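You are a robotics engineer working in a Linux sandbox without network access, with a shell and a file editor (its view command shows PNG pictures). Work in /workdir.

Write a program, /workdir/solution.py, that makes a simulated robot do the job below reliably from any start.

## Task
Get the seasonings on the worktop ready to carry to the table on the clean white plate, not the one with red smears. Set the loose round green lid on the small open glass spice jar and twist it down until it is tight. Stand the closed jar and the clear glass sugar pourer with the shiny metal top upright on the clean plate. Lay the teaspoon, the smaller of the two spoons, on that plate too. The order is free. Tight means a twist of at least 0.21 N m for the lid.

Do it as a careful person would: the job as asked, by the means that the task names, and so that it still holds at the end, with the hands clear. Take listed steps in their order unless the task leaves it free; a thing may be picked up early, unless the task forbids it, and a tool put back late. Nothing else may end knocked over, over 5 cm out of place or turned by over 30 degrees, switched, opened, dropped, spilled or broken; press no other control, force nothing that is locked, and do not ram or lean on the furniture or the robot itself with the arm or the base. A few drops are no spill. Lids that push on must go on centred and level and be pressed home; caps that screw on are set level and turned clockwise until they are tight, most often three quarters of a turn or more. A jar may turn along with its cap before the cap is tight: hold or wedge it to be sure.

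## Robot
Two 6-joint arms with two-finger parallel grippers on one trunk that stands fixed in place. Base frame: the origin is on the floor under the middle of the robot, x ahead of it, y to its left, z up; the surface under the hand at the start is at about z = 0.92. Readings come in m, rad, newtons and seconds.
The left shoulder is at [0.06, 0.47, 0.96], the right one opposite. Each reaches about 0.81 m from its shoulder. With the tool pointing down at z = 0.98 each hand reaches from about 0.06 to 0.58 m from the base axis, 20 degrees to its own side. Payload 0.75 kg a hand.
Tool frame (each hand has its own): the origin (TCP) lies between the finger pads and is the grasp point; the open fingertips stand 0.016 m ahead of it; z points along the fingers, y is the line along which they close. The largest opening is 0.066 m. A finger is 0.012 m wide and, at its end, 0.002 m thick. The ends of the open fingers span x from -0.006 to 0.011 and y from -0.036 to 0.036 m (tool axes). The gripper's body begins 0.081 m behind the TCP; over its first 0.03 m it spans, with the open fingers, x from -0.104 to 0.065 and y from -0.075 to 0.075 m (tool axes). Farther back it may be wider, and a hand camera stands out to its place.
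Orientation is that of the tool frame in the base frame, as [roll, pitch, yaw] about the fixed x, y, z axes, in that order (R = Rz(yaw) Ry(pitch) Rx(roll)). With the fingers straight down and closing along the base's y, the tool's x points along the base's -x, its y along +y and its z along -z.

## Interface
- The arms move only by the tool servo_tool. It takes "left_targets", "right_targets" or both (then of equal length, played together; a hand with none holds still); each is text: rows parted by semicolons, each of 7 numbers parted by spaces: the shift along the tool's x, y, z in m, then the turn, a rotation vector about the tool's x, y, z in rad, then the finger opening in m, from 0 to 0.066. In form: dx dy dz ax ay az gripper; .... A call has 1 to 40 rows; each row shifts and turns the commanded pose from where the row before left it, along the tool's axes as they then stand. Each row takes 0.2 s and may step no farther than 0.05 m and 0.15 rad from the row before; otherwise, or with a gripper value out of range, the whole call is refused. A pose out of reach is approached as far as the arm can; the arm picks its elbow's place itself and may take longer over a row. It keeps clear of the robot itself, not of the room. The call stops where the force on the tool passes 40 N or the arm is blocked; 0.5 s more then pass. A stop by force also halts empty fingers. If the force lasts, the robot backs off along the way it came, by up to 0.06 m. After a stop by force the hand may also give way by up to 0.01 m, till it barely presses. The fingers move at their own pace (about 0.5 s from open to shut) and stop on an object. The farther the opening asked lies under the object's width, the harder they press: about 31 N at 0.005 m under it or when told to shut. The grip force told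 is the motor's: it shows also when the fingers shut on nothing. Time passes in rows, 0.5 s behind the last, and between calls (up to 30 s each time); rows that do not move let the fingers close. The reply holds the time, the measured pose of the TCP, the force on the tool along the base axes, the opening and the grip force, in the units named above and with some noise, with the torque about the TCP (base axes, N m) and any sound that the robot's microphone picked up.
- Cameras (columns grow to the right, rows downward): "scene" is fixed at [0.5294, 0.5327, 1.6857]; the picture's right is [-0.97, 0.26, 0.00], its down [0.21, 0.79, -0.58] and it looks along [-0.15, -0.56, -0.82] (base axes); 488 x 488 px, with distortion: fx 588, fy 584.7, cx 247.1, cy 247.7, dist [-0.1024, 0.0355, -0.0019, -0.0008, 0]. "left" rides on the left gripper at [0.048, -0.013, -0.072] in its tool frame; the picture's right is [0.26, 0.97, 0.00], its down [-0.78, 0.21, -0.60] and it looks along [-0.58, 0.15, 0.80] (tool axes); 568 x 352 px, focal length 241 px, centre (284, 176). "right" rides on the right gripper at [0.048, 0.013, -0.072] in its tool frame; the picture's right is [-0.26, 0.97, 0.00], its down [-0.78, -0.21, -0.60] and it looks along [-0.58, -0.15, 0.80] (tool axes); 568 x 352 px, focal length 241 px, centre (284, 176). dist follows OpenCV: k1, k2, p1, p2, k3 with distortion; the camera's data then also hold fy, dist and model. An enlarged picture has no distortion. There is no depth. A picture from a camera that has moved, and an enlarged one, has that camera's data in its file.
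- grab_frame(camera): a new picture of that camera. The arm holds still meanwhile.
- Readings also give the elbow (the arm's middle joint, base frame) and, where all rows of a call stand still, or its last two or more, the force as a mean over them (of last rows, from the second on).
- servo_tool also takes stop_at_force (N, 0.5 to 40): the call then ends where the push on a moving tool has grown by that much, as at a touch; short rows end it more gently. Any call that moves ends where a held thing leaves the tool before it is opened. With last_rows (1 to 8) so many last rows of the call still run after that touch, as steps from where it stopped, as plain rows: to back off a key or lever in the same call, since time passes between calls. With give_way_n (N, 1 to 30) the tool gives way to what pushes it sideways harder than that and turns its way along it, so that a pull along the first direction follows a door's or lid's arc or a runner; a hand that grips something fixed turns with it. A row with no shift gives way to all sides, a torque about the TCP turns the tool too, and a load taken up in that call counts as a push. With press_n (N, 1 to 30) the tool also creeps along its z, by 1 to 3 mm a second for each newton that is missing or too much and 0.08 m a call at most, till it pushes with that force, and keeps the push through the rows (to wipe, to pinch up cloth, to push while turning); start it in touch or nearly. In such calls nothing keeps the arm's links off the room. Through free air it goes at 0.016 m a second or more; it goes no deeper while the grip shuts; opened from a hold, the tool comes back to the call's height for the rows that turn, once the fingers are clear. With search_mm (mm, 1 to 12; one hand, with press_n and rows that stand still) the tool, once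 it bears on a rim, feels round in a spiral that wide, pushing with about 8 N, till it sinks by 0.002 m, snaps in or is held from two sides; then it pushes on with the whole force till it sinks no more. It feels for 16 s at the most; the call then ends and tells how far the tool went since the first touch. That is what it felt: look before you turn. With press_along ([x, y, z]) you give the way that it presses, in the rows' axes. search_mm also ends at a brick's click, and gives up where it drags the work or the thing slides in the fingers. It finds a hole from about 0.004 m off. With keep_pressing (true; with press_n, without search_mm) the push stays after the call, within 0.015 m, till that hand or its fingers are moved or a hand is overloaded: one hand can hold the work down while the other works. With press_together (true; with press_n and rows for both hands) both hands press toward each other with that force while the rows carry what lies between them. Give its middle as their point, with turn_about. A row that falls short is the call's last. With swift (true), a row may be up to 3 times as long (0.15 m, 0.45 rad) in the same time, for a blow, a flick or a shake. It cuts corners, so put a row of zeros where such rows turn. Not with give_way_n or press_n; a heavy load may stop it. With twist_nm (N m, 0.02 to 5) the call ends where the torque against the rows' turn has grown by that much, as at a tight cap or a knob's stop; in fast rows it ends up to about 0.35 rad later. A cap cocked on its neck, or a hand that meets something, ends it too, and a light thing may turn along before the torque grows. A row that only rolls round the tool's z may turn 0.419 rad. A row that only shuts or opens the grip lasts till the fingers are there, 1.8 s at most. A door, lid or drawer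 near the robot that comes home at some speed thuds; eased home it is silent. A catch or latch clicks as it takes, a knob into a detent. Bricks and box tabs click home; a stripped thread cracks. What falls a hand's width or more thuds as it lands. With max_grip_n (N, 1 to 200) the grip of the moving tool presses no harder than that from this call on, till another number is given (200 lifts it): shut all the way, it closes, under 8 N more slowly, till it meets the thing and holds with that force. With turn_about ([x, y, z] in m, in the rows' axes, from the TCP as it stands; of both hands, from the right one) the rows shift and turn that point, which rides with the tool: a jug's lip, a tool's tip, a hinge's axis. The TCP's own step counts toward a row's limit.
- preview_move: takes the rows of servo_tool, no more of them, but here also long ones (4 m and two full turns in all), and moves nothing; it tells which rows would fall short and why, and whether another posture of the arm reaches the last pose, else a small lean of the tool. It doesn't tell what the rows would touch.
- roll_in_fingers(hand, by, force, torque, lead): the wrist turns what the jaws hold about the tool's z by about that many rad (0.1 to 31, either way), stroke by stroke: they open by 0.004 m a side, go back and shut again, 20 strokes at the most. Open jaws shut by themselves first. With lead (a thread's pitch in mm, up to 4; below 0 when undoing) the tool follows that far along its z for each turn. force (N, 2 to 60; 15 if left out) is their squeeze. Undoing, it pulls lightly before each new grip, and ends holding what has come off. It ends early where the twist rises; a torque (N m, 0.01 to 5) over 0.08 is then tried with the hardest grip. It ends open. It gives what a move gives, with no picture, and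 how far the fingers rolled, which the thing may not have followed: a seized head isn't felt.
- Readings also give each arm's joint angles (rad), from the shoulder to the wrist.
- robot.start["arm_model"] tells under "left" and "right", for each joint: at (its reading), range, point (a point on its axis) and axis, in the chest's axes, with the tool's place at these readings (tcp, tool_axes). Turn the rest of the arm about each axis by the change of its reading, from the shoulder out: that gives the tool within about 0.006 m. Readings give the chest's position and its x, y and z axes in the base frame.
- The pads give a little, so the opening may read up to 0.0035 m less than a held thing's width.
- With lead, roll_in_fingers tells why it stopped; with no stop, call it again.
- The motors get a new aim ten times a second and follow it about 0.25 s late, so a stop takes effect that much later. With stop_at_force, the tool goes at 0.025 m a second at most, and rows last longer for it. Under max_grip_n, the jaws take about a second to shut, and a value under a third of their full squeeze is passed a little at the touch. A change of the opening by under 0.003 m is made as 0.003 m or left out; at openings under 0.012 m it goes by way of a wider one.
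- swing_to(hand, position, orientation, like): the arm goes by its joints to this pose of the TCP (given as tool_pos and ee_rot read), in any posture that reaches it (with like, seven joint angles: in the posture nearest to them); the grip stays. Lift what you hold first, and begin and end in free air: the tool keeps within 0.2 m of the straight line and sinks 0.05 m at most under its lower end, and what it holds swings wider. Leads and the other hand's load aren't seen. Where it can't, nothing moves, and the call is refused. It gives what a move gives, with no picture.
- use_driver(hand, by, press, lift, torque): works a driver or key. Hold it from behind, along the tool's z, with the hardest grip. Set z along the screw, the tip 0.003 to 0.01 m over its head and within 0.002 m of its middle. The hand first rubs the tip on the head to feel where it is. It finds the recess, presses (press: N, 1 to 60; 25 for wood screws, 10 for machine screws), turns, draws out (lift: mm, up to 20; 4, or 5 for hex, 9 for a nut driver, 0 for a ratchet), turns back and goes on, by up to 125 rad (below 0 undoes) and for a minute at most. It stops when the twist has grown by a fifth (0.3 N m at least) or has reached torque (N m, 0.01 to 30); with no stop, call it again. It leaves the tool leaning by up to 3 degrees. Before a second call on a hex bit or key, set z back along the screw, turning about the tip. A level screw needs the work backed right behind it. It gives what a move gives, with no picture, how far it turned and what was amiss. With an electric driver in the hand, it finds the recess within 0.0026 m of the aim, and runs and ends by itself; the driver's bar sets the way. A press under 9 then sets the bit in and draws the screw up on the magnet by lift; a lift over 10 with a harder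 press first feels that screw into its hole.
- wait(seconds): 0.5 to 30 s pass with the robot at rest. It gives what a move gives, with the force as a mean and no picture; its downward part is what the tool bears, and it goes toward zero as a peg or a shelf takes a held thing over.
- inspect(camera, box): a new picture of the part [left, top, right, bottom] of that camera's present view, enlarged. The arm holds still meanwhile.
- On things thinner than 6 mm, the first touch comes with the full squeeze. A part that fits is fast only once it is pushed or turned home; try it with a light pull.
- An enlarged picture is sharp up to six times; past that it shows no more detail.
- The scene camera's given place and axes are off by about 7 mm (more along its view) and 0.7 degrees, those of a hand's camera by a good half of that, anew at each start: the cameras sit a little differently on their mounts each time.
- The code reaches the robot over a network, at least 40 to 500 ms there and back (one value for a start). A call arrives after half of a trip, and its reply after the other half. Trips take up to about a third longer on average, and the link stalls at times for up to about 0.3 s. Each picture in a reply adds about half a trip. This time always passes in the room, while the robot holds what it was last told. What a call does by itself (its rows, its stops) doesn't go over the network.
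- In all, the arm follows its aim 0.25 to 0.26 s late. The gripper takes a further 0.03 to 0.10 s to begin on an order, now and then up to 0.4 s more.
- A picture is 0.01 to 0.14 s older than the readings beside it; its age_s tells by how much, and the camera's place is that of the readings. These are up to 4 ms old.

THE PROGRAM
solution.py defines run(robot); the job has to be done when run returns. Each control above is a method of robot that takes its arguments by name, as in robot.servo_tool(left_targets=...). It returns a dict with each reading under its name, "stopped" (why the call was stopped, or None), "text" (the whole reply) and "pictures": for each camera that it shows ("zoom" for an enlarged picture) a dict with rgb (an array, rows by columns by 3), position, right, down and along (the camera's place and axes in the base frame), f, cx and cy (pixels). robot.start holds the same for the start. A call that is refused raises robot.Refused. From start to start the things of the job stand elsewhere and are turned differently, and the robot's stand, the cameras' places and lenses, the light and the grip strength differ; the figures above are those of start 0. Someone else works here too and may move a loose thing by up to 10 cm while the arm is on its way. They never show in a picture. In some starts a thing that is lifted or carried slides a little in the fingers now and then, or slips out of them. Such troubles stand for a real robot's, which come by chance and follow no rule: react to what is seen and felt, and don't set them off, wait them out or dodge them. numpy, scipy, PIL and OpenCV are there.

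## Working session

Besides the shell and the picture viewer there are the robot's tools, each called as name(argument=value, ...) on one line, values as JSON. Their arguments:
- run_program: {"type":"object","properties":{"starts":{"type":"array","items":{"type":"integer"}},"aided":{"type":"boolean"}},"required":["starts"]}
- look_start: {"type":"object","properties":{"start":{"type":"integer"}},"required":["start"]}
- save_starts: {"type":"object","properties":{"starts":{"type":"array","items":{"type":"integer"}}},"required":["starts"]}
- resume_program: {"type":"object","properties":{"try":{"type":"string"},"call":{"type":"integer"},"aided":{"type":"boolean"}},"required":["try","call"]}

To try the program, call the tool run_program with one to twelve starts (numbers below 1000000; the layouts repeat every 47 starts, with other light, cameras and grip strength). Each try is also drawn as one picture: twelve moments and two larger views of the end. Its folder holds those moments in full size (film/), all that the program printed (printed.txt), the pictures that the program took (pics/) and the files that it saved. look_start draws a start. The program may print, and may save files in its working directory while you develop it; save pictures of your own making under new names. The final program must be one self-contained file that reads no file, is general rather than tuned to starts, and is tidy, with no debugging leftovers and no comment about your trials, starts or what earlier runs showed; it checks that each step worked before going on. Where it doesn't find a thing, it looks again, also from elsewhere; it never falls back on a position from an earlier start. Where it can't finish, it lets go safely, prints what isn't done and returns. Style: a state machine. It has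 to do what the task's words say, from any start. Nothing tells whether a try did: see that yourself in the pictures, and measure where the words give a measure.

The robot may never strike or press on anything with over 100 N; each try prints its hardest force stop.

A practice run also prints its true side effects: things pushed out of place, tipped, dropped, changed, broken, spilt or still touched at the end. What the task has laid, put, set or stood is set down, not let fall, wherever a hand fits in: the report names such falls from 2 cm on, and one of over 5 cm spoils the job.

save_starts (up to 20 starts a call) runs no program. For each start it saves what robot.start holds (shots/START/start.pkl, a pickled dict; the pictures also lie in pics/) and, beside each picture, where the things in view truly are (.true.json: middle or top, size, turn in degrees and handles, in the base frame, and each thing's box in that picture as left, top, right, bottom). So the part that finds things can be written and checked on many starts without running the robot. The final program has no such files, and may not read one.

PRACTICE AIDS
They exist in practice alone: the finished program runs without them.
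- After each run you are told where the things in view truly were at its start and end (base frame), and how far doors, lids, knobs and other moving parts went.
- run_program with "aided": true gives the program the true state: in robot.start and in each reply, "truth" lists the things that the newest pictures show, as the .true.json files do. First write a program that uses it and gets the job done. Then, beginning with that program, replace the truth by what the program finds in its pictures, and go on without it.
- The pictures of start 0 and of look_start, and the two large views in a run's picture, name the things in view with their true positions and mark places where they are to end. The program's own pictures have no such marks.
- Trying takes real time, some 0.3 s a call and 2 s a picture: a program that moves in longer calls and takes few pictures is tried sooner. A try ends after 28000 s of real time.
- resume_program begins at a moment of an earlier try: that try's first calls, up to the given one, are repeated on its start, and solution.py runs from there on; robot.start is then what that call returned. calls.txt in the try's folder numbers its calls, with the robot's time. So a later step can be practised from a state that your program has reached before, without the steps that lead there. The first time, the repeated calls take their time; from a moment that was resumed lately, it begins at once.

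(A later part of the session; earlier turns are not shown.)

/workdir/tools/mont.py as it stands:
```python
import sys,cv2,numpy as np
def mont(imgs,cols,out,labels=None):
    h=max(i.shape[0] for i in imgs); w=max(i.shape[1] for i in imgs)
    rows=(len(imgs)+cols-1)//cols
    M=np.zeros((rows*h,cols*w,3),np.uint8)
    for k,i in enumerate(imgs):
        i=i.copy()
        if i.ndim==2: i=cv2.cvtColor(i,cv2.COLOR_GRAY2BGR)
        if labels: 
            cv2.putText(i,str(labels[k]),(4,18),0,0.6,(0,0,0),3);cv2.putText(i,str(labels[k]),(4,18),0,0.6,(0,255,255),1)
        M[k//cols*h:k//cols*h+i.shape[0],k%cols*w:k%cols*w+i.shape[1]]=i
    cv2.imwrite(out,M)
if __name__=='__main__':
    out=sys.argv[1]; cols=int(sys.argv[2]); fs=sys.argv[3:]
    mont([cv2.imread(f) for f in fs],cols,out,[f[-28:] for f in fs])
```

View /workdir/view/a.png

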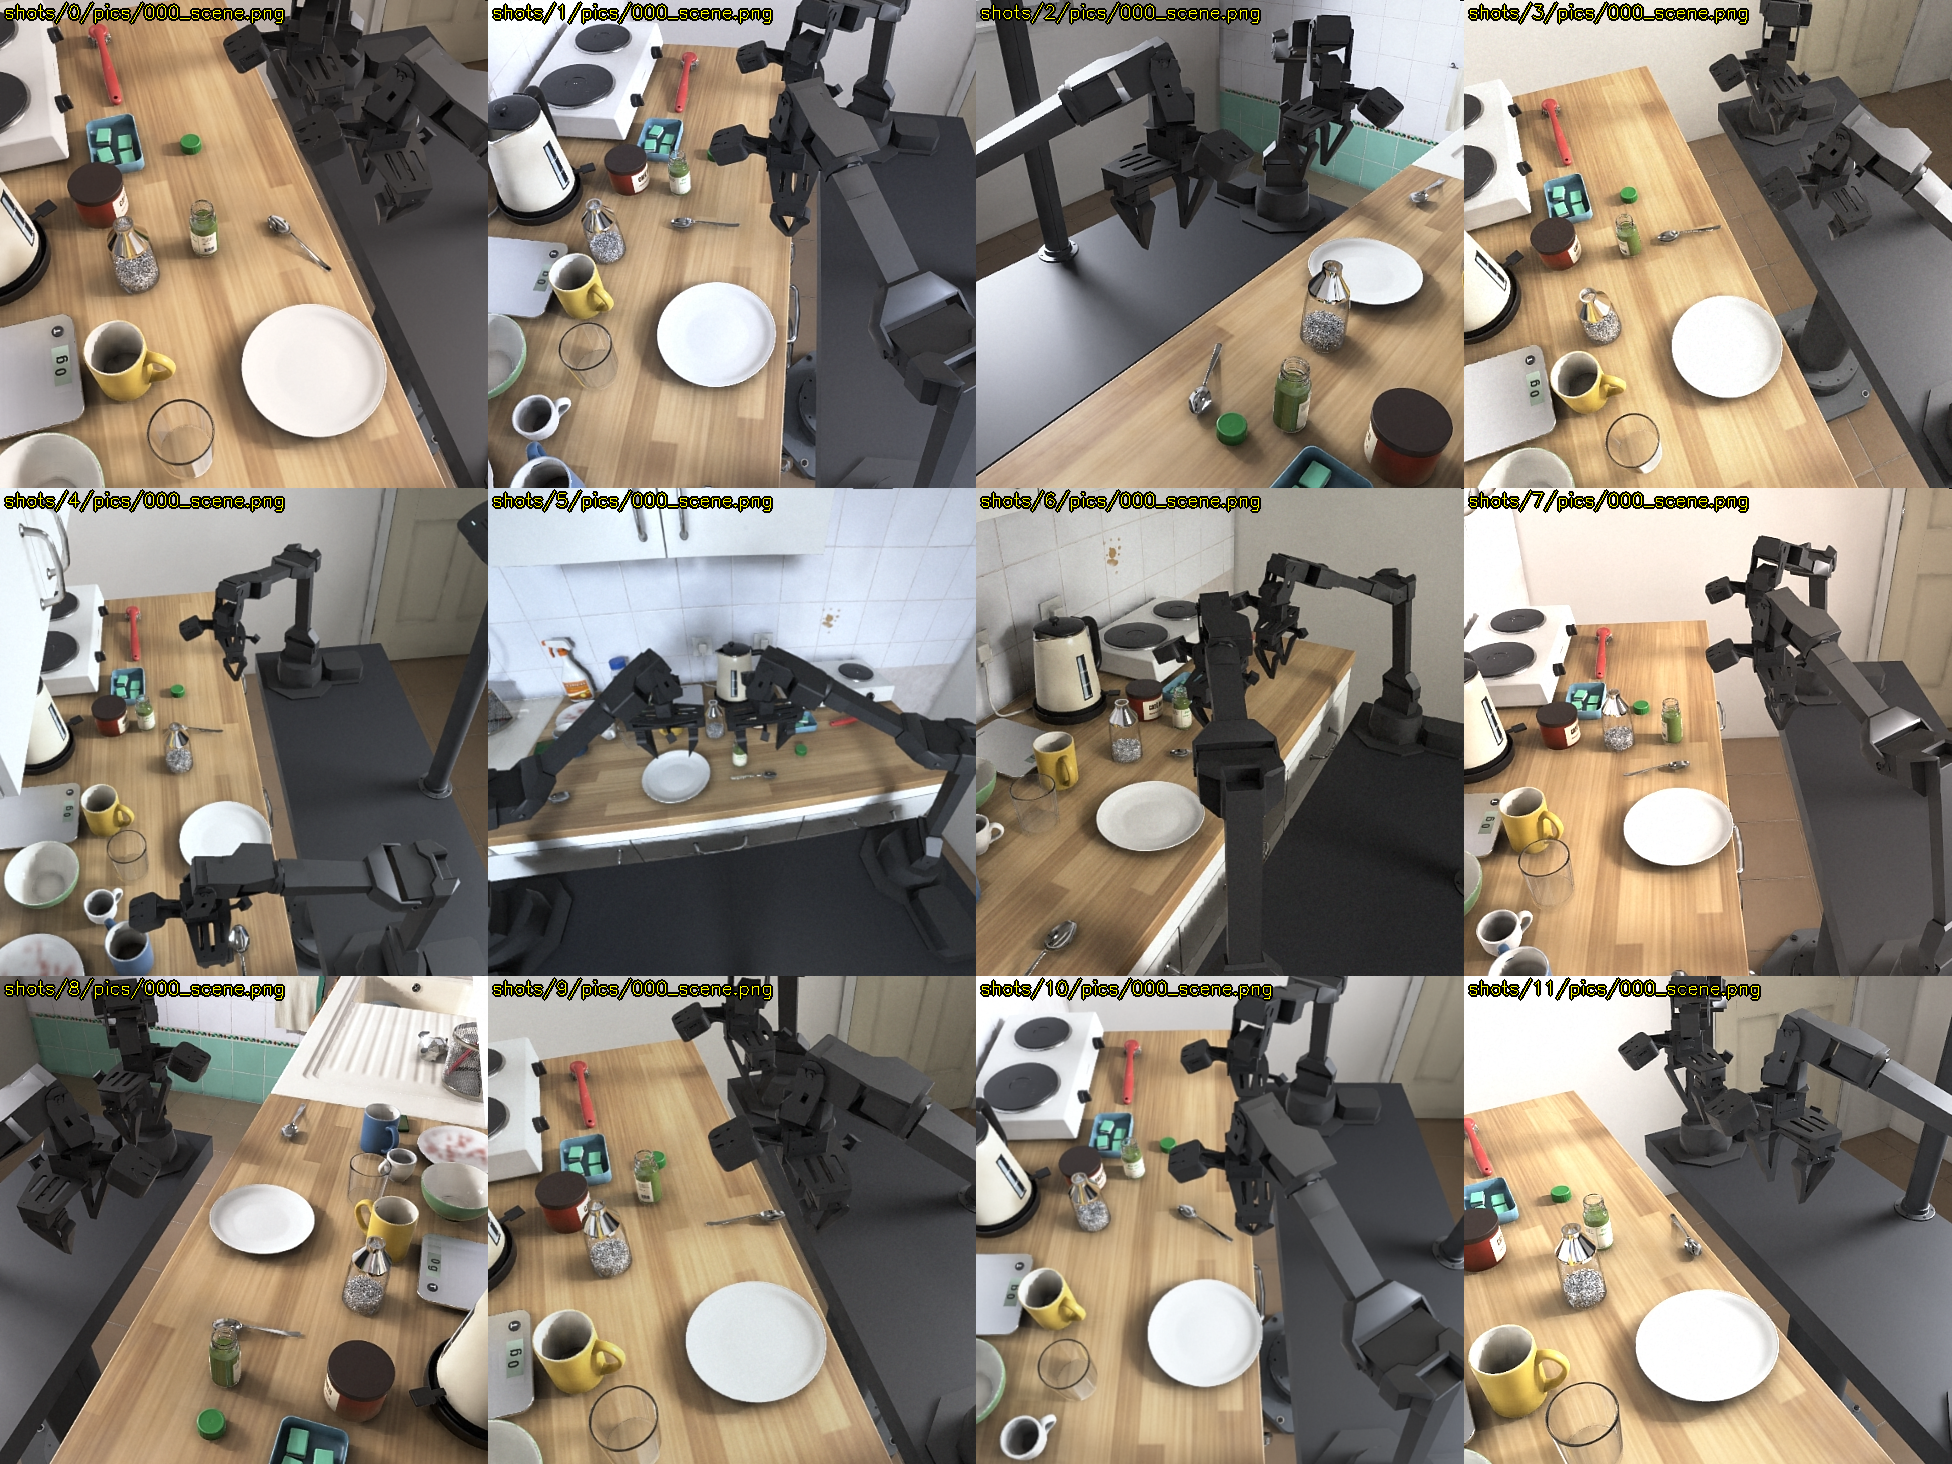

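```bash
cd /workdir; cat > tools/stat.py <<'E'
import json,glob,pickle,numpy as np
def truth(s):
    T={}
    for c in ['scene','left','right']:
        for t in json.load(open(f'shots/{s}/pics/000_{c}.true.json'))['things']:
            T.setdefault(t['name'],t)
    return T
if __name__=='__main__':
    names=set()
    for s in range(40):
        T=truth(s); names|=set(T)
        d=pickle.load(open(f'shots/{s}/start.pkl','rb'))
        def f(n):
            if n not in T: return ' '*20
            t=T[n]; return '%.3f %6.3f %4d  '%(t['centre'][0],t['centre'][1],t['yaw'])
        print('%2d'%s,'|'.join(f(n) for n in ['side plate','spice jar','lid','sugar pourer','teaspoon','ground coffee tin','mug']),T['side plate']['foot_top_z'],np.round(d['pictures']['scene']['position'],2),round(d['pictures']['scene']['f']),d['pictures']['scene']['rgb'].shape[:2])
    print(names)
    for n in names:
        print(n,{tuple(truth(s)[n]['size']) for s in range(40) if n in truth(s)}, sum(n in truth(s) for s in range(40)))
E
mv tools/stat.py tools/stats_.py; python3 tools/stats_.py
python3 -c "
import pickle
for s in range(40):
    d=pickle.load(open(f'shots/{s}/start.pkl','rb'))
    print(s,d['left_tool_pos'],d['left_ee_rot'],d['right_tool_pos'],d['right_ee_rot'],d['chest position'],d['pictures']['left']['f'],d['pictures']['left']['rgb'].shape, 'dist' in d['pictures']['left'], d['pictures']['scene'].get('model'))
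"
```

```text
 0 0.361  0.231   -5  |0.455 -0.022   91  |0.430 -0.250  -90  |0.570  0.005   37  |0.310  0.016  -63  |0.605 -0.145  -90  |0.598  0.175  155   [0.92, 0.94] [0.53 0.53 1.69] 588 (488, 488)
 1 0.369  0.210 -153  |0.491 -0.134 -125  |0.430 -0.250  -90  |0.602  0.049  172  |0.423 -0.038    7  |0.605 -0.145  -90  |0.598  0.175  155   [0.92, 0.94] [0.3  0.61 1.67] 484 (488, 488)
 2 0.394  0.251 -174  |0.473 -0.087 -174  |0.430 -0.150  -90  |0.422  0.070  -93  |0.348 -0.104  -61  |0.605 -0.045  -90  |0.598  0.275  155   [0.92, 0.94] [ 0.69 -0.46  1.47] 505 (488, 488)
 3 0.456  0.172  -12  |0.563 -0.106   32  |0.530 -0.250  -90  |0.660  0.057   -9  |0.434 -0.101   -5  |                    |                     [0.92, 0.94] [0.59 0.48 1.71] 463 (488, 488)
 4 0.352  0.153   95  |0.517 -0.233 -145  |0.430 -0.350  -90  |0.439 -0.088   64  |0.390 -0.197   -8  |0.605 -0.245  -90  |0.565  0.385  -55   [0.92, 0.94] [0.41 0.86 2.02] 588 (488, 488)
 5 0.383  0.101 -178  |0.415 -0.094  -87  |0.430 -0.300  -90  |0.567 -0.031 -106  |0.350 -0.125  -97  |0.605 -0.195  -90  |0.598  0.125  155   [0.92, 0.94] [-0.12 -0.01  1.51] 256 (488, 488)
 6 0.378  0.191 -176  |0.496 -0.133 -101  |0.430 -0.250  -90  |0.541  0.030 -100  |0.396 -0.045   29  |0.605 -0.145  -90  |0.598  0.175  155   [0.92, 0.94] [-0.11  0.89  1.63] 588 (488, 488)
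 7 0.446  0.161 -179  |0.456 -0.128   23  |0.530 -0.250  -90  |0.573 -0.119    7  |0.489 -0.018 -172  |                    |                     [0.92, 0.94] [0.42 0.92 1.7 ] 588 (488, 488)
 8 0.428  0.214  169  |0.472 -0.119  180  |0.480 -0.200  -90  |0.640  0.084  107  |0.492 -0.030 -168  |0.655 -0.095  -90  |                     [0.92, 0.94] [ 0.62 -0.5   1.59] 515 (488, 488)
 9 0.363  0.243   10  |0.457 -0.106   57  |0.430 -0.200  -90  |0.545  0.032  107  |0.306  0.001  170  |0.605 -0.095  -90  |0.598  0.225  155   [0.92, 0.94] [0.5  0.63 1.6 ] 531 (488, 488)
10 0.341  0.212    7  |0.500 -0.170 -170  |0.430 -0.250  -90  |0.573 -0.041  117  |0.343 -0.026  -37  |0.605 -0.145  -90  |0.598  0.175  155   [0.92, 0.94] [0.32 0.53 1.72] 463 (488, 488)
11 0.409  0.170   14  |0.462 -0.122 -152  |0.480 -0.300  -90  |0.526 -0.017    6  |0.322 -0.072   83  |0.655 -0.195  -90  |0.648  0.125  155   [0.92, 0.94] [0.63 0.58 1.52] 528 (488, 488)
12 0.460  0.150  -90  |0.549 -0.175  -66  |0.480 -0.250  -90  |0.569 -0.034  -31  |0.478 -0.087  -82  |0.655 -0.145  -90  |0.648  0.175  155   [0.92, 0.94] [ 0.28 -0.9   1.69] 588 (488, 488)
13 0.380  0.176 -172  |0.482 -0.275  105  |0.430 -0.350  -90  |0.486 -0.134    2  |0.315 -0.141 -174  |0.605 -0.245  -90  |0.565  0.385  -55   [0.92, 0.94] [0.22 0.64 1.77] 588 (488, 488)
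14 0.410  0.150  -90  |0.471 -0.073   -8  |0.430 -0.250  -90  |0.588  0.019 -167  |0.380 -0.040  -85  |0.605 -0.145  -90  |0.598  0.175  155   [0.92, 0.94] [0.54 0.51 1.61] 463 (488, 488)
15 0.354  0.190  -84  |0.492 -0.049    8  |0.430 -0.250  -90  |0.593  0.014   84  |0.302 -0.032 -147  |0.605 -0.145  -90  |0.598  0.175  155   [0.92, 0.94] [0.52 0.54 1.63] 428 (488, 488)
16 0.356  0.262 -162  |0.508 -0.140   65  |0.430 -0.250  -90  |0.529 -0.042 -168  |0.333 -0.095 -150  |0.605 -0.145  -90  |0.598  0.175  155   [0.92, 0.94] [0.39 0.66 1.64] 493 (488, 488)
17 0.342  0.203 -178  |0.483 -0.149   86  |0.430 -0.250  -90  |0.569 -0.013   46  |0.306 -0.177  135  |0.605 -0.145  -90  |0.598  0.175  155   [0.92, 0.94] [0.52 0.56 1.64] 540 (488, 488)
18 0.330  0.249    4  |0.486 -0.148  -96  |0.430 -0.250  -90  |0.507 -0.063  102  |0.287 -0.083  -65  |0.605 -0.145  -90  |0.598  0.175  155   [0.92, 0.94] [-0.5  -1.05  1.82] 588 (488, 488)
19 0.360  0.193   18  |0.433 -0.080   19  |0.430 -0.250  -90  |0.404  0.009   14  |0.302 -0.119   42  |0.605 -0.145  -90  |0.598  0.175  155   [0.92, 0.94] [0.41 0.91 1.8 ] 588 (488, 488)
20 0.352  0.113  163  |0.487 -0.188  132  |0.430 -0.350  -90  |0.505 -0.080    1  |0.334 -0.193   21  |0.605 -0.245  -90  |0.565  0.385  -55   [0.92, 0.94] [0.7  0.69 1.57] 588 (488, 488)
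21 0.322  0.167   -2  |0.451 -0.088   45  |0.430 -0.250  -90  |0.593 -0.029  -57  |0.314 -0.070  -24  |0.605 -0.145  -90  |0.598  0.175  155   [0.92, 0.94] [0.49 0.46 1.73] 410 (488, 488)
22 0.392  0.240   -3  |0.451 -0.101 -132  |0.430 -0.250  -90  |0.458  0.063   52  |0.295 -0.101 -121  |0.605 -0.145  -90  |0.598  0.175  155   [0.92, 0.94] [0.47 1.09 2.22] 588 (488, 488)
23 0.349  0.197   43  |0.515 -0.154  143  |0.430 -0.250  -90  |0.503 -0.006 -150  |0.330 -0.152 -103  |0.605 -0.145  -90  |0.598  0.175  155   [0.92, 0.94] [ 0.3  -0.63  1.52] 455 (488, 488)
24 0.354  0.189  -99  |0.483 -0.028   52  |0.430 -0.200  -90  |0.627  0.044  101  |0.318 -0.126 -131  |0.605 -0.095  -90  |0.598  0.225  155   [0.92, 0.94] [ 0.52 -1.12  2.14] 588 (488, 488)
25 0.357  0.191  -94  |0.442 -0.225  -83  |0.430 -0.300  -90  |0.442  0.003   13  |0.399 -0.104  -18  |0.605 -0.195  -90  |0.598  0.125  155   [0.92, 0.94] [-0.27 -0.49  1.33] 438 (488, 488)
26 0.348  0.152 -120  |0.503 -0.170  -50  |0.430 -0.250  -90  |0.642 -0.044 -169  |0.349 -0.018    0  |0.605 -0.145  -90  |0.598  0.175  155   [0.92, 0.94] [ 0.24 -0.48  1.71] 434 (488, 488)
27 0.432  0.287    9  |0.513 -0.111  -77  |0.480 -0.200  -90  |0.538  0.024  136  |0.404 -0.019  -59  |0.655 -0.095  -90  |0.648  0.225  155   [0.92, 0.94] [ 0.25 -0.57  1.49] 535 (488, 488)
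28 0.335  0.121  -16  |0.481 -0.213   52  |0.430 -0.350  -90  |0.613 -0.124 -153  |0.406 -0.223  102  |0.605 -0.245  -90  |0.565  0.385  -55   [0.92, 0.94] [0.76 0.72 1.51] 411 (488, 488)
29 0.417  0.202  -96  |0.506 -0.065  -71  |0.480 -0.200  -90  |0.670  0.100  -10  |0.390 -0.016  117  |0.655 -0.095  -90  |0.648  0.225  155   [0.92, 0.94] [ 0.19 -0.46  1.61] 498 (488, 488)
30 0.338  0.200 -110  |0.525 -0.173  -95  |0.430 -0.250  -90  |0.464 -0.015  119  |0.335 -0.159  125  |0.605 -0.145  -90  |0.598  0.175  155   [0.92, 0.94] [-0.19  0.58  1.37] 574 (488, 488)
31 0.407  0.144  178  |0.470 -0.169 -134  |0.480 -0.250  -90  |0.626  0.056  -21  |0.358 -0.049  -64  |0.655 -0.145  -90  |0.648  0.175  155   [0.92, 0.94] [0.52 0.77 1.87] 588 (488, 488)
32 0.416  0.281 -176  |0.470 -0.123  162  |0.480 -0.200  -90  |0.520  0.018   83  |0.381  0.023  149  |0.655 -0.095  -90  |0.648  0.225  155   [0.92, 0.94] [ 0.55 -0.5   1.56] 476 (488, 488)
33 0.361  0.242  179  |0.500 -0.098  161  |0.430 -0.250  -90  |0.593 -0.023  -54  |0.368 -0.042   31  |0.605 -0.145  -90  |0.598  0.175  155   [0.92, 0.94] [0.35 0.57 1.7 ] 459 (488, 488)
34 0.397  0.146   -3  |0.508 -0.074  124  |0.480 -0.200  -90  |0.633  0.010 -147  |0.395 -0.142  -81  |0.655 -0.095  -90  |                     [0.92, 0.94] [ 0.84 -0.48  1.49] 502 (488, 488)
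35 0.375  0.298  167  |0.487 -0.042  -81  |0.430 -0.150  -90  |0.432  0.060 -102  |0.306 -0.053   97  |0.605 -0.045  -90  |0.598  0.275  155   [0.92, 0.94] [-0.29 -0.83  2.14] 588 (488, 488)
36 0.340  0.223  -11  |0.453 -0.120  164  |0.430 -0.250  -90  |0.476 -0.022  -46  |0.289 -0.150  -69  |0.605 -0.145  -90  |0.598  0.175  155   [0.92, 0.94] [ 0.56 -0.77  1.84] 588 (488, 488)
37 0.398  0.292   70  |0.512 -0.117  -10  |0.480 -0.200  -90  |0.622  0.085  153  |0.452 -0.027 -146  |0.655 -0.095  -90  |0.648  0.225  155   [0.92, 0.94] [0.74 0.74 1.49] 481 (488, 488)
38 0.383  0.230  -76  |0.475 -0.131  -58  |0.430 -0.200  -90  |0.503 -0.014   85  |0.304  0.028  -57  |0.605 -0.095  -90  |0.598  0.225  155   [0.92, 0.94] [-0.13 -0.7   1.77] 588 (488, 488)
39 0.361  0.106   -1  |0.498 -0.207  133  |0.430 -0.350  -90  |0.618 -0.065  -16  |0.372 -0.147  -69  |0.605 -0.245  -90  |0.565  0.385  -55   [0.92, 0.94] [ 0.63 -0.66  1.51] 502 (488, 488)
{'side plate', 'ground coffee tin', 'teaspoon', 'tumbler', 'spice jar', 'dishwasher tablet', 'sugar pourer', 'mug', 'worn scouring pad', 'left hot plate heat dial', 'kettle switch', 'kitchen scale tare button', 'espresso cup', 'lid', 'tablet dish', 'coffee tin lid', 'spoon'}
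side plate {(0.2, 0.197, 0.02)} 40
ground coffee tin {(0.084, 0.084, 0.07)} 38
teaspoon {(0.14, 0.029, 0.014)} 40
tumbler {(0.08, 0.078, 0.092)} 33
spice jar {(0.043, 0.043, 0.1)} 40
dishwasher tablet {(0.035, 0.025, 0.013)} 38
sugar pourer {(0.068, 0.068, 0.135)} 40
mug {(0.116, 0.078, 0.095)} 36
0 [0.2626, 0.1236, 1.1361] [3.129, -0.005, 3.14] [0.2822, -0.0691, 1.1353] [-3.131, -0.005, -3.14] [0.0002, 0.0, 0.9601] 241.3 (352, 568, 3) False radial
1 [0.2695, 0.1083, 1.1361] [3.131, -0.003, 3.14] [0.2652, -0.1182, 1.136] [-3.131, -0.005, 3.141] [-0.0001, -0.0, 0.96] 241.3 (352, 568, 3) False radial
2 [0.3083, 0.1748, 1.1363] [3.133, -0.009, 3.14] [0.274, -0.0955, 1.1365] [-3.133, -0.005, -3.14] [-0.0002, 0.0, 0.96] 241.3 (352, 568, 3) False radial
3 [0.2697, 0.1069, 1.136] [3.131, -0.007, 3.14] [0.2593, -0.131, 1.1675] [-3.136, -0.005, -3.14] [-0.0001, 0.0, 0.96] 241.3 (352, 568, 3) False radial
4 [0.3974, 0.4699, 1.1342] [3.14, -0.01, -3.14] [0.2999, -0.1889, 1.1374] [-3.133, -0.004, -3.14] [-0.0, -0.0001, 0.9601] 241.3 (352, 568, 3) False radial
5 [0.2809, 0.0749, 1.1357] [3.13, -0.005, 3.14] [0.263, -0.1223, 1.1366] [-3.133, -0.005, -3.14] [-0.0, -0.0001, 0.96] 241.3 (352, 568, 3) False radial
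6 [0.2627, 0.1227, 1.1364] [3.133, -0.005, 3.141] [0.2638, -0.1208, 1.1367] [-3.133, -0.005, -3.14] [0.0001, 0.0001, 0.9601] 241.3 (352, 568, 3) False radial
7 [0.2735, 0.0972, 1.1361] [3.131, -0.005, 3.14] [0.267, -0.1134, 1.1571] [-3.131, -0.007, 3.142] [-0.0002, -0.0, 0.9601] 241.3 (352, 568, 3) False radial
8 [0.264, 0.122, 1.1626] [3.129, -0.007, -3.142] [0.2746, -0.0941, 1.1361] [-3.131, -0.005, -3.141] [-0.0001, -0.0, 0.9598] 241.3 (352, 568, 3) False radial
9 [0.2925, 0.201, 1.1374] [3.133, -0.005, -3.141] [0.2713, -0.102, 1.1357] [-3.131, -0.007, -3.141] [0.0002, 0.0, 0.96] 241.3 (352, 568, 3) False radial
10 [0.2701, 0.1067, 1.136] [3.131, -0.005, 3.14] [0.2595, -0.1284, 1.1371] [-3.133, -0.005, -3.14] [0.0002, 0.0, 0.9601] 241.3 (352, 568, 3) False radial
11 [0.2612, 0.1263, 1.1362] [3.133, -0.007, 3.14] [0.2662, -0.1153, 1.1359] [-3.129, -0.005, 3.141] [-0.0, 0.0, 0.96] 241.3 (352, 568, 3) False radial
12 [0.2773, 0.0881, 1.1353] [3.129, -0.007, -3.141] [0.2621, -0.123, 1.1361] [-3.133, -0.005, 3.141] [0.0, -0.0, 0.9599] 241.3 (352, 568, 3) False radial
13 [0.3001, 0.4697, 1.1578] [3.14, -0.007, -3.14] [0.2999, -0.1891, 1.1372] [-3.134, -0.003, 3.141] [0.0001, -0.0001, 0.96] 241.3 (352, 568, 3) False radial
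14 [0.2579, 0.1343, 1.1369] [3.135, -0.006, 3.142] [0.2705, -0.1044, 1.1368] [-3.133, -0.005, -3.14] [0.0002, -0.0, 0.9599] 241.3 (352, 568, 3) False radial
15 [0.2714, 0.1044, 1.136] [3.131, -0.005, -3.141] [0.2673, -0.1125, 1.1366] [-3.131, -0.007, -3.142] [-0.0002, -0.0001, 0.9599] 241.3 (352, 568, 3) False radial
16 [0.2612, 0.1273, 1.1652] [3.133, -0.005, -3.141] [0.2783, -0.0827, 1.1361] [-3.131, -0.005, -3.14] [0.0001, -0.0, 0.9601] 241.3 (352, 568, 3) False radial
17 [0.2607, 0.127, 1.1362] [3.131, -0.007, 3.14] [0.265, -0.1193, 1.1365] [-3.131, -0.005, -3.142] [0.0, 0.0, 0.96] 241.3 (352, 568, 3) False radial
18 [0.266, 0.1166, 1.1367] [3.131, -0.005, -3.142] [0.2731, -0.0981, 1.1354] [-3.13, -0.007, -3.14] [0.0001, -0.0, 0.9599] 241.3 (352, 568, 3) False radial
19 [0.264, 0.1201, 1.1634] [3.133, -0.007, 3.14] [0.2587, -0.1308, 1.1366] [-3.133, -0.005, -3.141] [0.0001, -0.0001, 0.96] 241.3 (352, 568, 3) False radial
20 [0.3973, 0.4696, 1.1334] [3.14, -0.01, -3.14] [0.3118, -0.1697, 1.1364] [-3.133, -0.009, -3.14] [-0.0002, -0.0, 0.9601] 241.3 (352, 568, 3) False radial
21 [0.2714, 0.1027, 1.1362] [3.131, -0.007, 3.141] [0.2701, -0.1053, 1.1361] [-3.131, -0.007, -3.141] [0.0, -0.0001, 0.9599] 241.3 (352, 568, 3) False radial
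22 [0.3007, 0.1881, 1.1363] [3.131, -0.007, 3.141] [0.2777, -0.0826, 1.1354] [-3.131, -0.009, -3.14] [0.0001, 0.0, 0.9601] 241.3 (352, 568, 3) False radial
23 [0.2741, 0.0946, 1.1363] [3.133, -0.005, 3.14] [0.2729, -0.0977, 1.1362] [-3.131, -0.007, -3.141] [-0.0001, 0.0001, 0.96] 241.3 (352, 568, 3) False radial
24 [0.3029, 0.1836, 1.1364] [3.134, -0.009, 3.14] [0.2737, -0.0967, 1.1359] [-3.131, -0.007, -3.141] [-0.0, 0.0, 0.9601] 241.3 (352, 568, 3) False radial
25 [0.2756, 0.0912, 1.1358] [3.129, -0.005, 3.14] [0.2984, -0.19, 1.1374] [-3.134, -0.007, 3.141] [-0.0, 0.0, 0.9599] 241.3 (352, 568, 3) False radial
26 [0.2804, 0.0755, 1.1358] [3.131, -0.007, -3.142] [0.2602, -0.1279, 1.1368] [-3.133, -0.005, 3.141] [-0.0001, 0.0001, 0.9603] 241.3 (352, 568, 3) False radial
27 [0.3003, 0.1892, 1.1366] [3.133, -0.007, 3.141] [0.2818, -0.0691, 1.1357] [-3.131, -0.007, -3.14] [0.0, -0.0001, 0.96] 241.3 (352, 568, 3) False radial
28 [0.3007, 0.4702, 1.1583] [-3.14, -0.005, 3.14] [0.294, -0.1981, 1.137] [-3.133, -0.003, 3.142] [0.0, 0.0001, 0.9601] 241.3 (352, 568, 3) False radial
29 [0.2563, 0.1366, 1.1372] [3.133, -0.004, 3.14] [0.2765, -0.0893, 1.1362] [-3.133, -0.005, -3.142] [-0.0003, -0.0001, 0.9598] 241.3 (352, 568, 3) False radial
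30 [0.2691, 0.1079, 1.1354] [3.131, -0.009, 3.138] [0.2696, -0.1077, 1.1365] [-3.131, -0.004, 3.141] [-0.0, 0.0, 0.96] 241.3 (352, 568, 3) False radial
31 [0.2661, 0.1166, 1.1362] [3.131, -0.003, 3.141] [0.2611, -0.1268, 1.1368] [-3.133, -0.003, 3.142] [-0.0, 0.0001, 0.96] 241.3 (352, 568, 3) False radial
32 [0.2573, 0.1348, 1.1361] [3.133, -0.005, -3.142] [0.2759, -0.0913, 1.1357] [-3.131, -0.007, -3.141] [-0.0001, 0.0001, 0.9602] 241.3 (352, 568, 3) False radial
33 [0.3135, 0.1664, 1.136] [3.131, -0.007, 3.14] [0.2769, -0.0871, 1.1362] [-3.131, -0.005, -3.138] [0.0002, -0.0, 0.96] 241.3 (352, 568, 3) False radial
34 [0.263, 0.1241, 1.1364] [3.131, -0.005, 3.14] [0.2666, -0.1153, 1.1363] [-3.131, -0.005, 3.141] [0.0, 0.0, 0.9598] 241.3 (352, 568, 3) False radial
35 [0.2716, 0.2274, 1.1368] [3.135, -0.009, 3.14] [0.2853, -0.0539, 1.1366] [-3.14, 0.0, -3.142] [-0.0, 0.0001, 0.96] 241.3 (352, 568, 3) False radial
36 [0.2704, 0.1064, 1.136] [3.131, -0.007, -3.142] [0.274, -0.0956, 1.136] [-3.131, -0.005, -3.14] [-0.0002, -0.0001, 0.9602] 241.3 (352, 568, 3) False radial
37 [0.2585, 0.1318, 1.1364] [3.131, -0.005, 3.141] [0.2844, -0.0582, 1.1355] [-3.131, -0.007, -3.14] [-0.0, -0.0001, 0.9601] 241.3 (352, 568, 3) False radial
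38 [0.3075, 0.1768, 1.1371] [3.136, -0.005, 3.141] [0.2813, -0.0718, 1.1358] [-3.131, -0.006, 3.141] [-0.0001, 0.0002, 0.96] 241.3 (352, 568, 3) False radial
39 [0.3005, 0.47, 1.1587] [3.14, -0.004, -3.14] [0.2739, -0.2252, 1.1373] [-3.134, -0.005, 3.141] [0.0002, 0.0, 0.9598] 241.3 (352, 568, 3) False radialTraceback (most recent call last):
  File "/workdir/tools/stats_.py", line 19, in <module>
    print(n,{tuple(truth(s)[n]['size']) for s in range(40) if n in truth(s)}, sum(n in truth(s) for s in range(40)))
                   ~~~~~~~~~~~^^^^^^^^
KeyError: 'size'
```

```bash
cd /workdir; python3 tools/mont.py view/a.png 4 shots/{12,13,14,15,16,17,18,19,20,21,22,23}/pics/000_scene.png; python3 tools/mont.py view/b.png 4 shots/{24,25,26,27,28,29,30,31,32,33,34,35,36,37,38,39}/pics/000_scene.png
```

```text
(no output)
```

View /workdir/view/a.png

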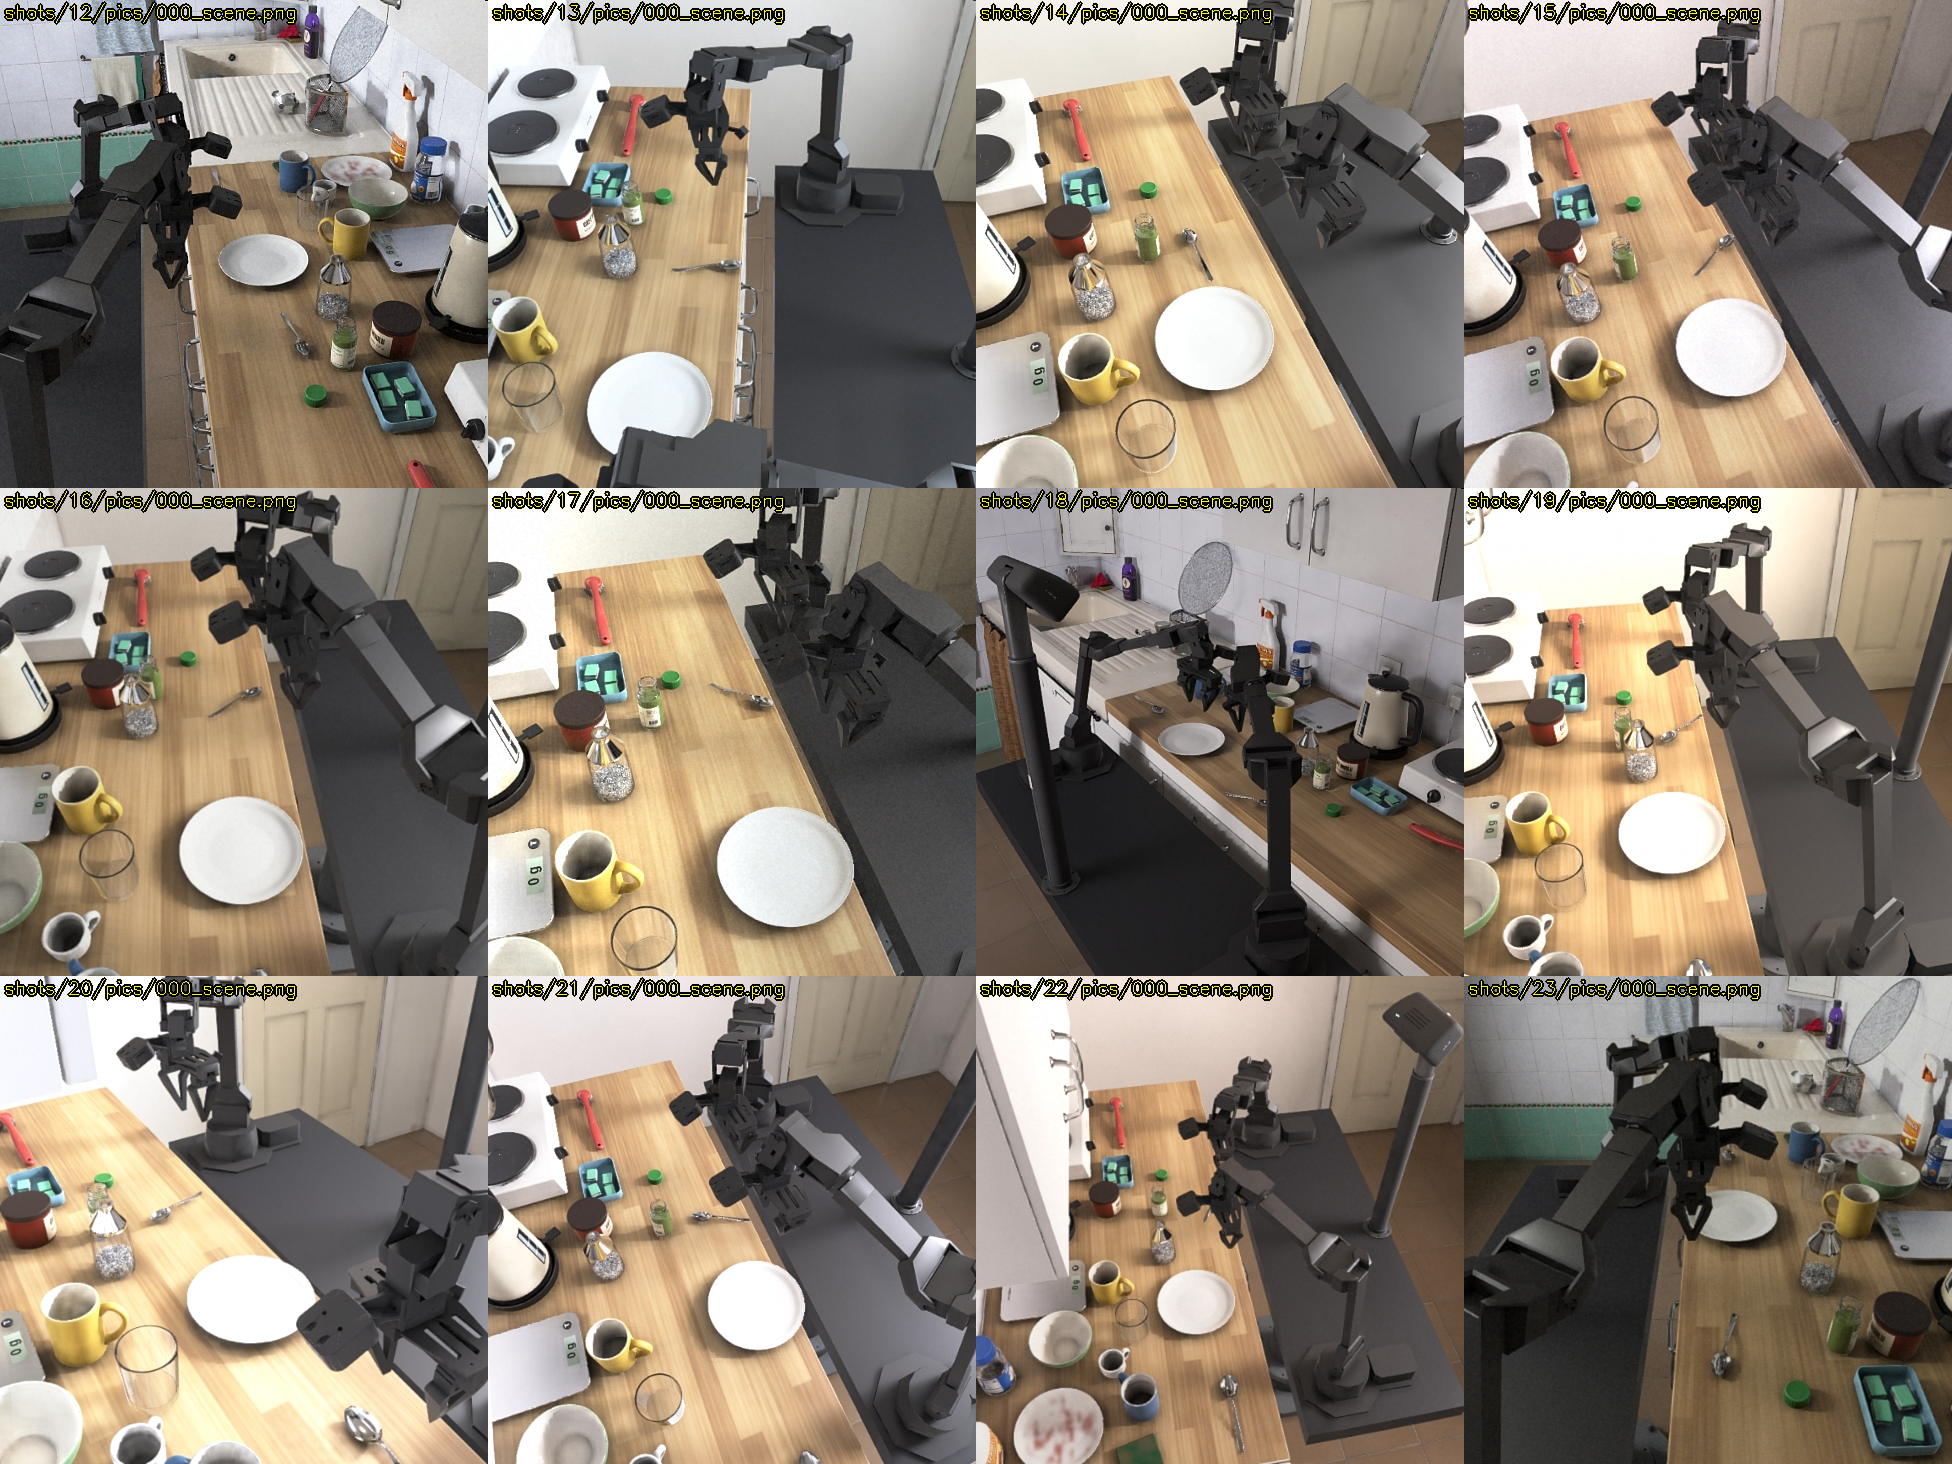

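View /workdir/view/b.png

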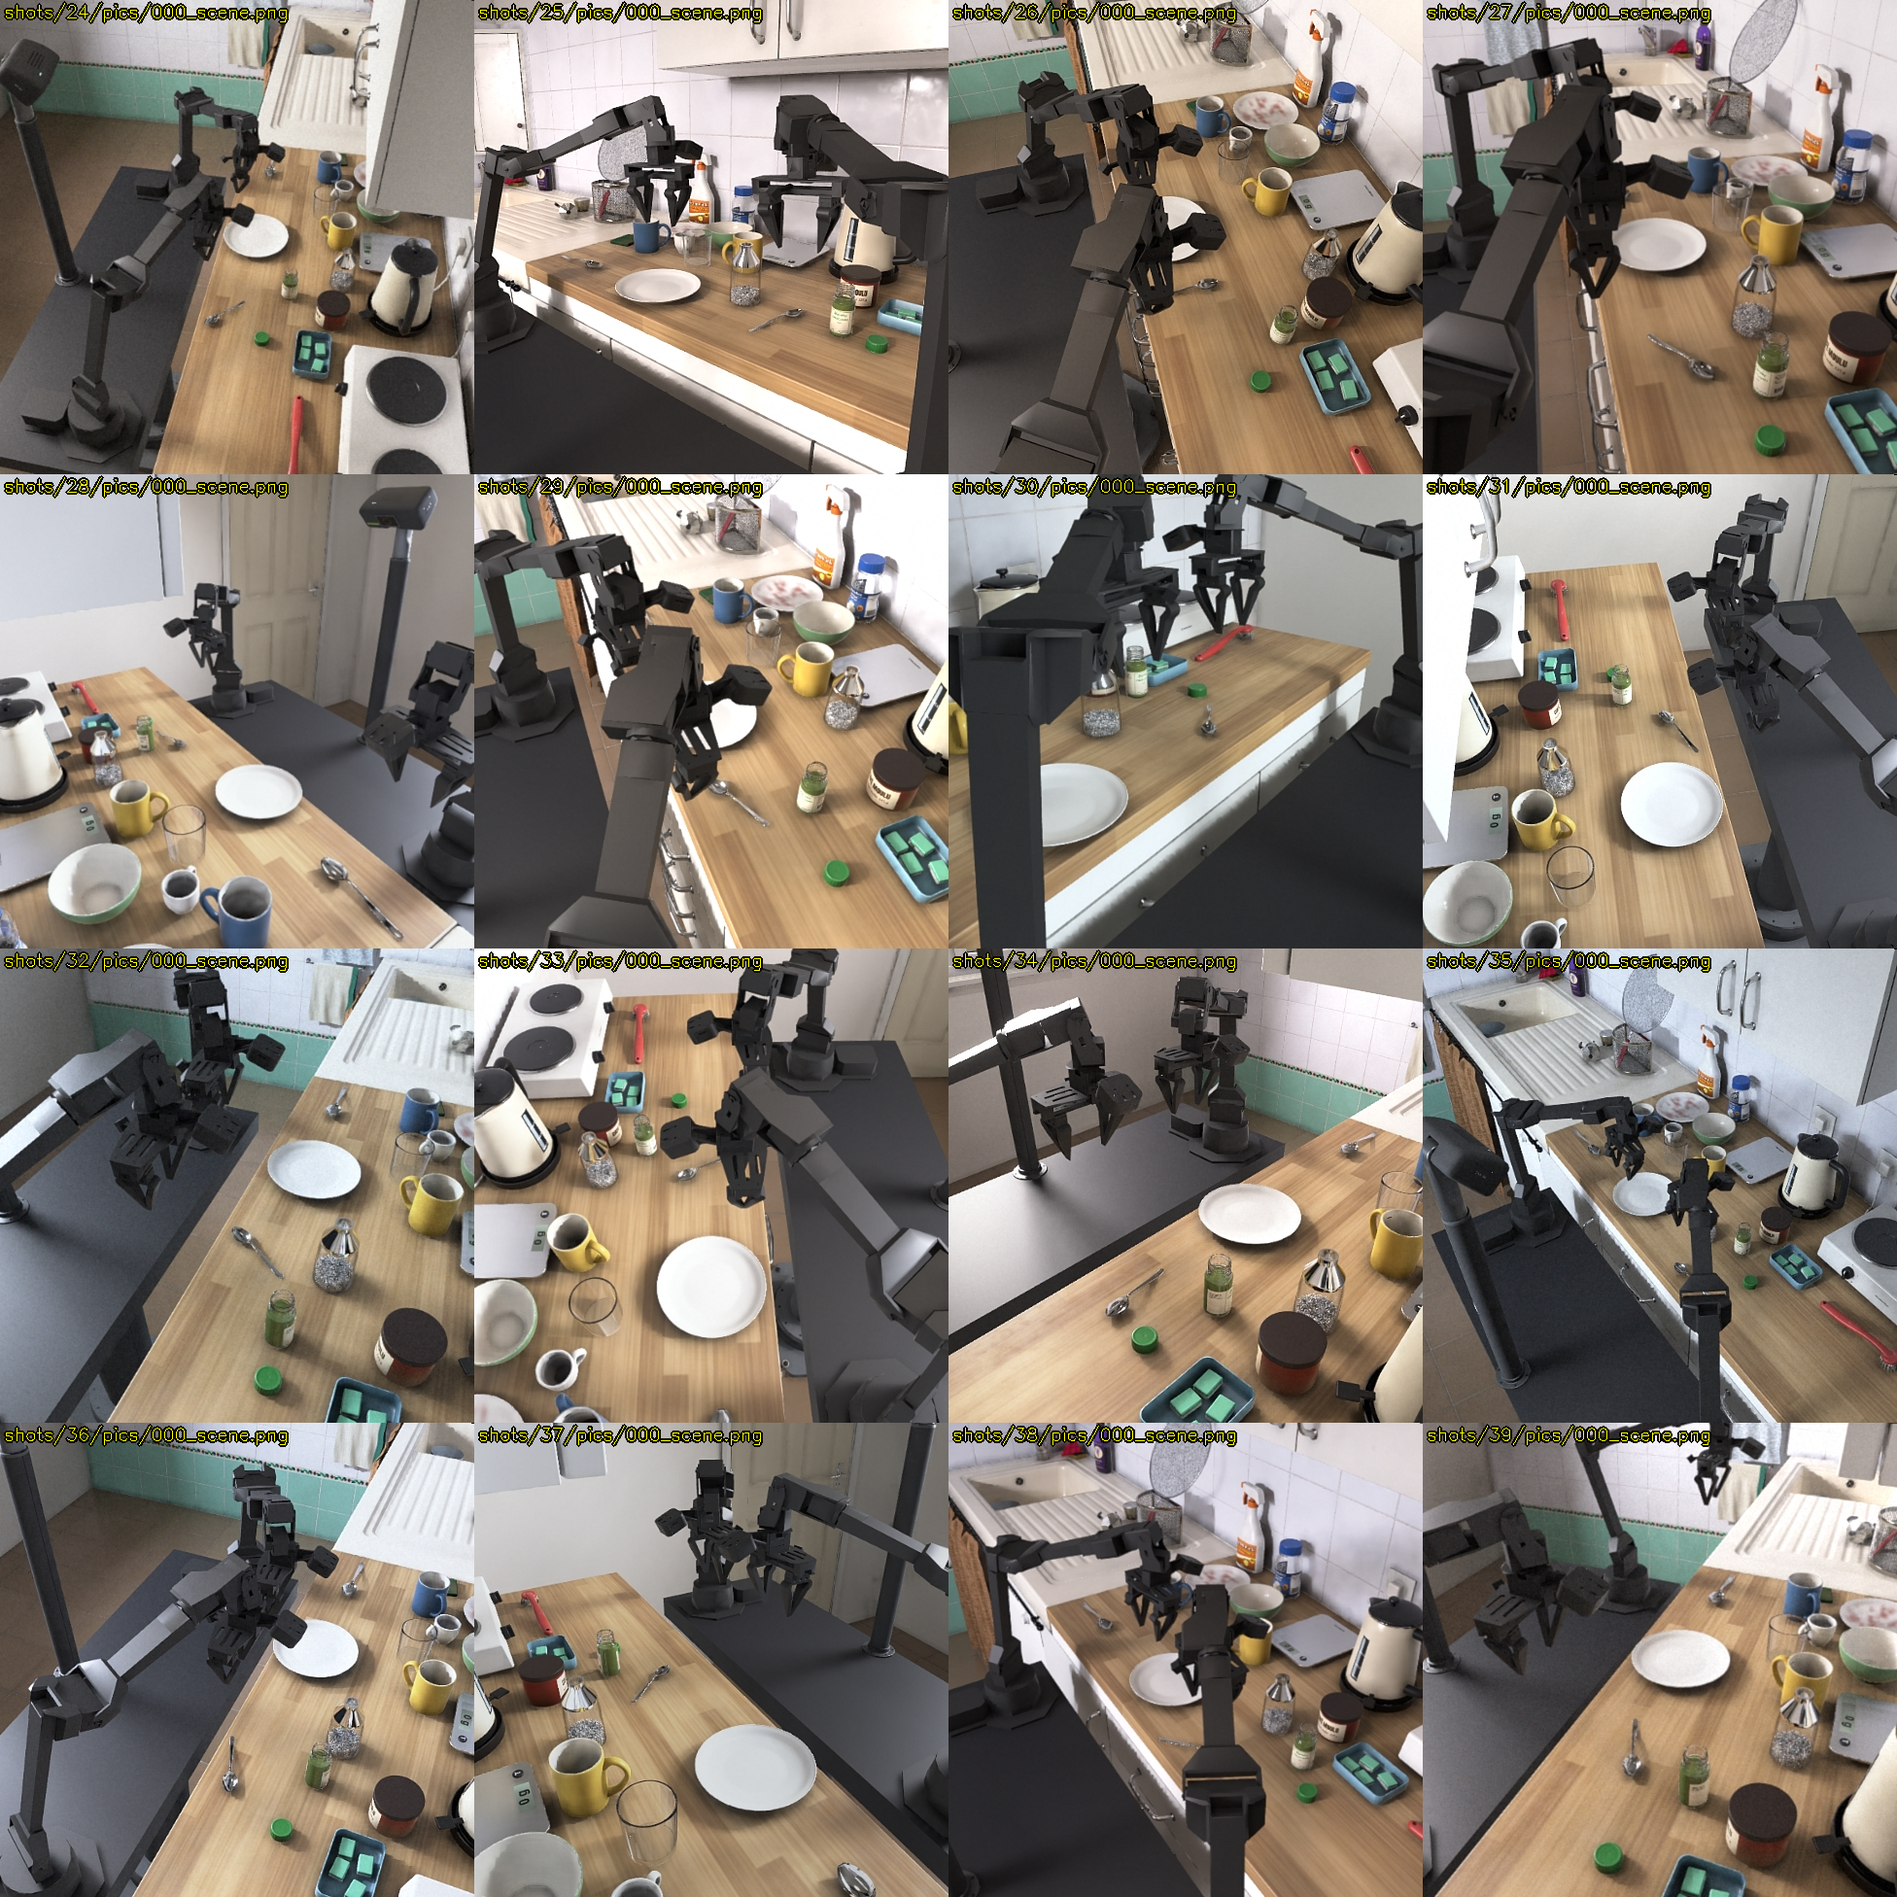

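```bash
cd /workdir; cat > solution.py <<'E'
import numpy as np, pickle, cv2, time
from scipy.spatial.transform import Rotation as Rot
LOG=[]
def pose(r,h):
    return np.array(r[h+'_tool_pos']), Rot.from_euler('xyz',r[h+'_ee_rot']).as_matrix()
def rows_to(p0,R0,p1,R1,g,step=0.03,ast=0.12):
    rv=Rot.from_matrix(R0.T@R1).as_rotvec()
    n=int(max(1,np.ceil(np.linalg.norm(p1-p0)/step),np.ceil(np.linalg.norm(rv)/ast)))
    out=[];R=R0
    for i in range(n):
        d=R.T@(p1-p0)/n
        out.append(' '.join('%.5f'%v for v in [*d,*(rv/n),g]))
        R=R@Rot.from_rotvec(rv/n).as_matrix()
    return '; '.join(out)
def ori(az,pitch,roll=0):
    # az: heading, pitch: 0 down, 90 level
    R=np.diag([-1.,1,-1])
    return (Rot.from_euler('z',az,degrees=True)*Rot.from_euler('y',-pitch,degrees=True)*Rot.from_matrix(R)*Rot.from_euler('z',roll,degrees=True)).as_matrix()
def project(c,P):
    d=np.array(P)-c['position']; x=d@c['right']/(d@c['along']); y=d@c['down']/(d@c['along'])
    return c['cx']+c['f']*x,c['cy']+c['f']*y
def run(robot):
    s=robot.start
    print(s.keys()); print(s['truth'])
    print([a for a in dir(robot) if not a.startswith('_')])
    def log(tag,r):
        LOG.append((tag,r)); print('---',tag, list(r.get('pictures',{}).keys())); print(r['text'])
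        return r
    cmd={h:pose(s,h) for h in ('left','right')}
    def go(h,p,R,g=0.066):
        r=robot.servo_tool(**{h+'_targets':rows_to(*cmd[h],np.array(p),R,g)})
        cmd[h]=(np.array(p),R)
        log('go %s %s'%(h,p),r)
        pm,Rm=pose(r,h); print('err',np.round(pm-p,4),np.round(Rot.from_matrix(Rm@R.T).as_rotvec(degrees=True),2))
        return r
    T={t['name']:t for t in s['truth']} if isinstance(s['truth'],list) else None
    c=s['pictures']['scene']
    for n in ['spice jar','sugar pourer','lid','teaspoon','side plate']:
        u,v=project(c,T[n]['centre']); w=45 if n!='side plate' else 85
        r=robot.inspect(camera='scene',box=[int(u-w),int(v-w),int(u+w),int(v+w)])
        log('zoom '+n,r); print({k:(v.shape if k=='rgb' else v) for k,v in r['pictures']['zoom'].items()})
    go('left',[0.25,0.35,1.2],ori(0,0))
    go('right',[0.40,-0.25,1.10],ori(0,0))
    r=log('g',robot.grab_frame(camera='right')); print(r.keys(), r.get('truth'))
    go('right',[0.43,-0.25,1.0],ori(0,0))
    log('g',robot.grab_frame(camera='right'))
    go('right',[0.43,-0.25,1.0],ori(0,0),0.0)
    log('g',robot.grab_frame(camera='right'))
    log('pv',robot.preview_move(right_targets='-0.3 0.2 0 0 0 0 0.066'))
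    go('right',[0.3,-0.3,1.15],ori(0,0))
    go('left',[0.38,0.15,1.15],ori(-50,60))
    log('g',robot.grab_frame(camera='left'))
    go('left',[0.48,0.10,1.10],ori(-45,80))
    log('g',robot.grab_frame(camera='left'))
    log('g',robot.inspect(camera='left',box=[184,20,384,220]))
    log('g',robot.grab_frame(camera='scene'))
    pickle.dump(LOG,open('log.pkl','wb'))
E
```

```text
(no output)
```

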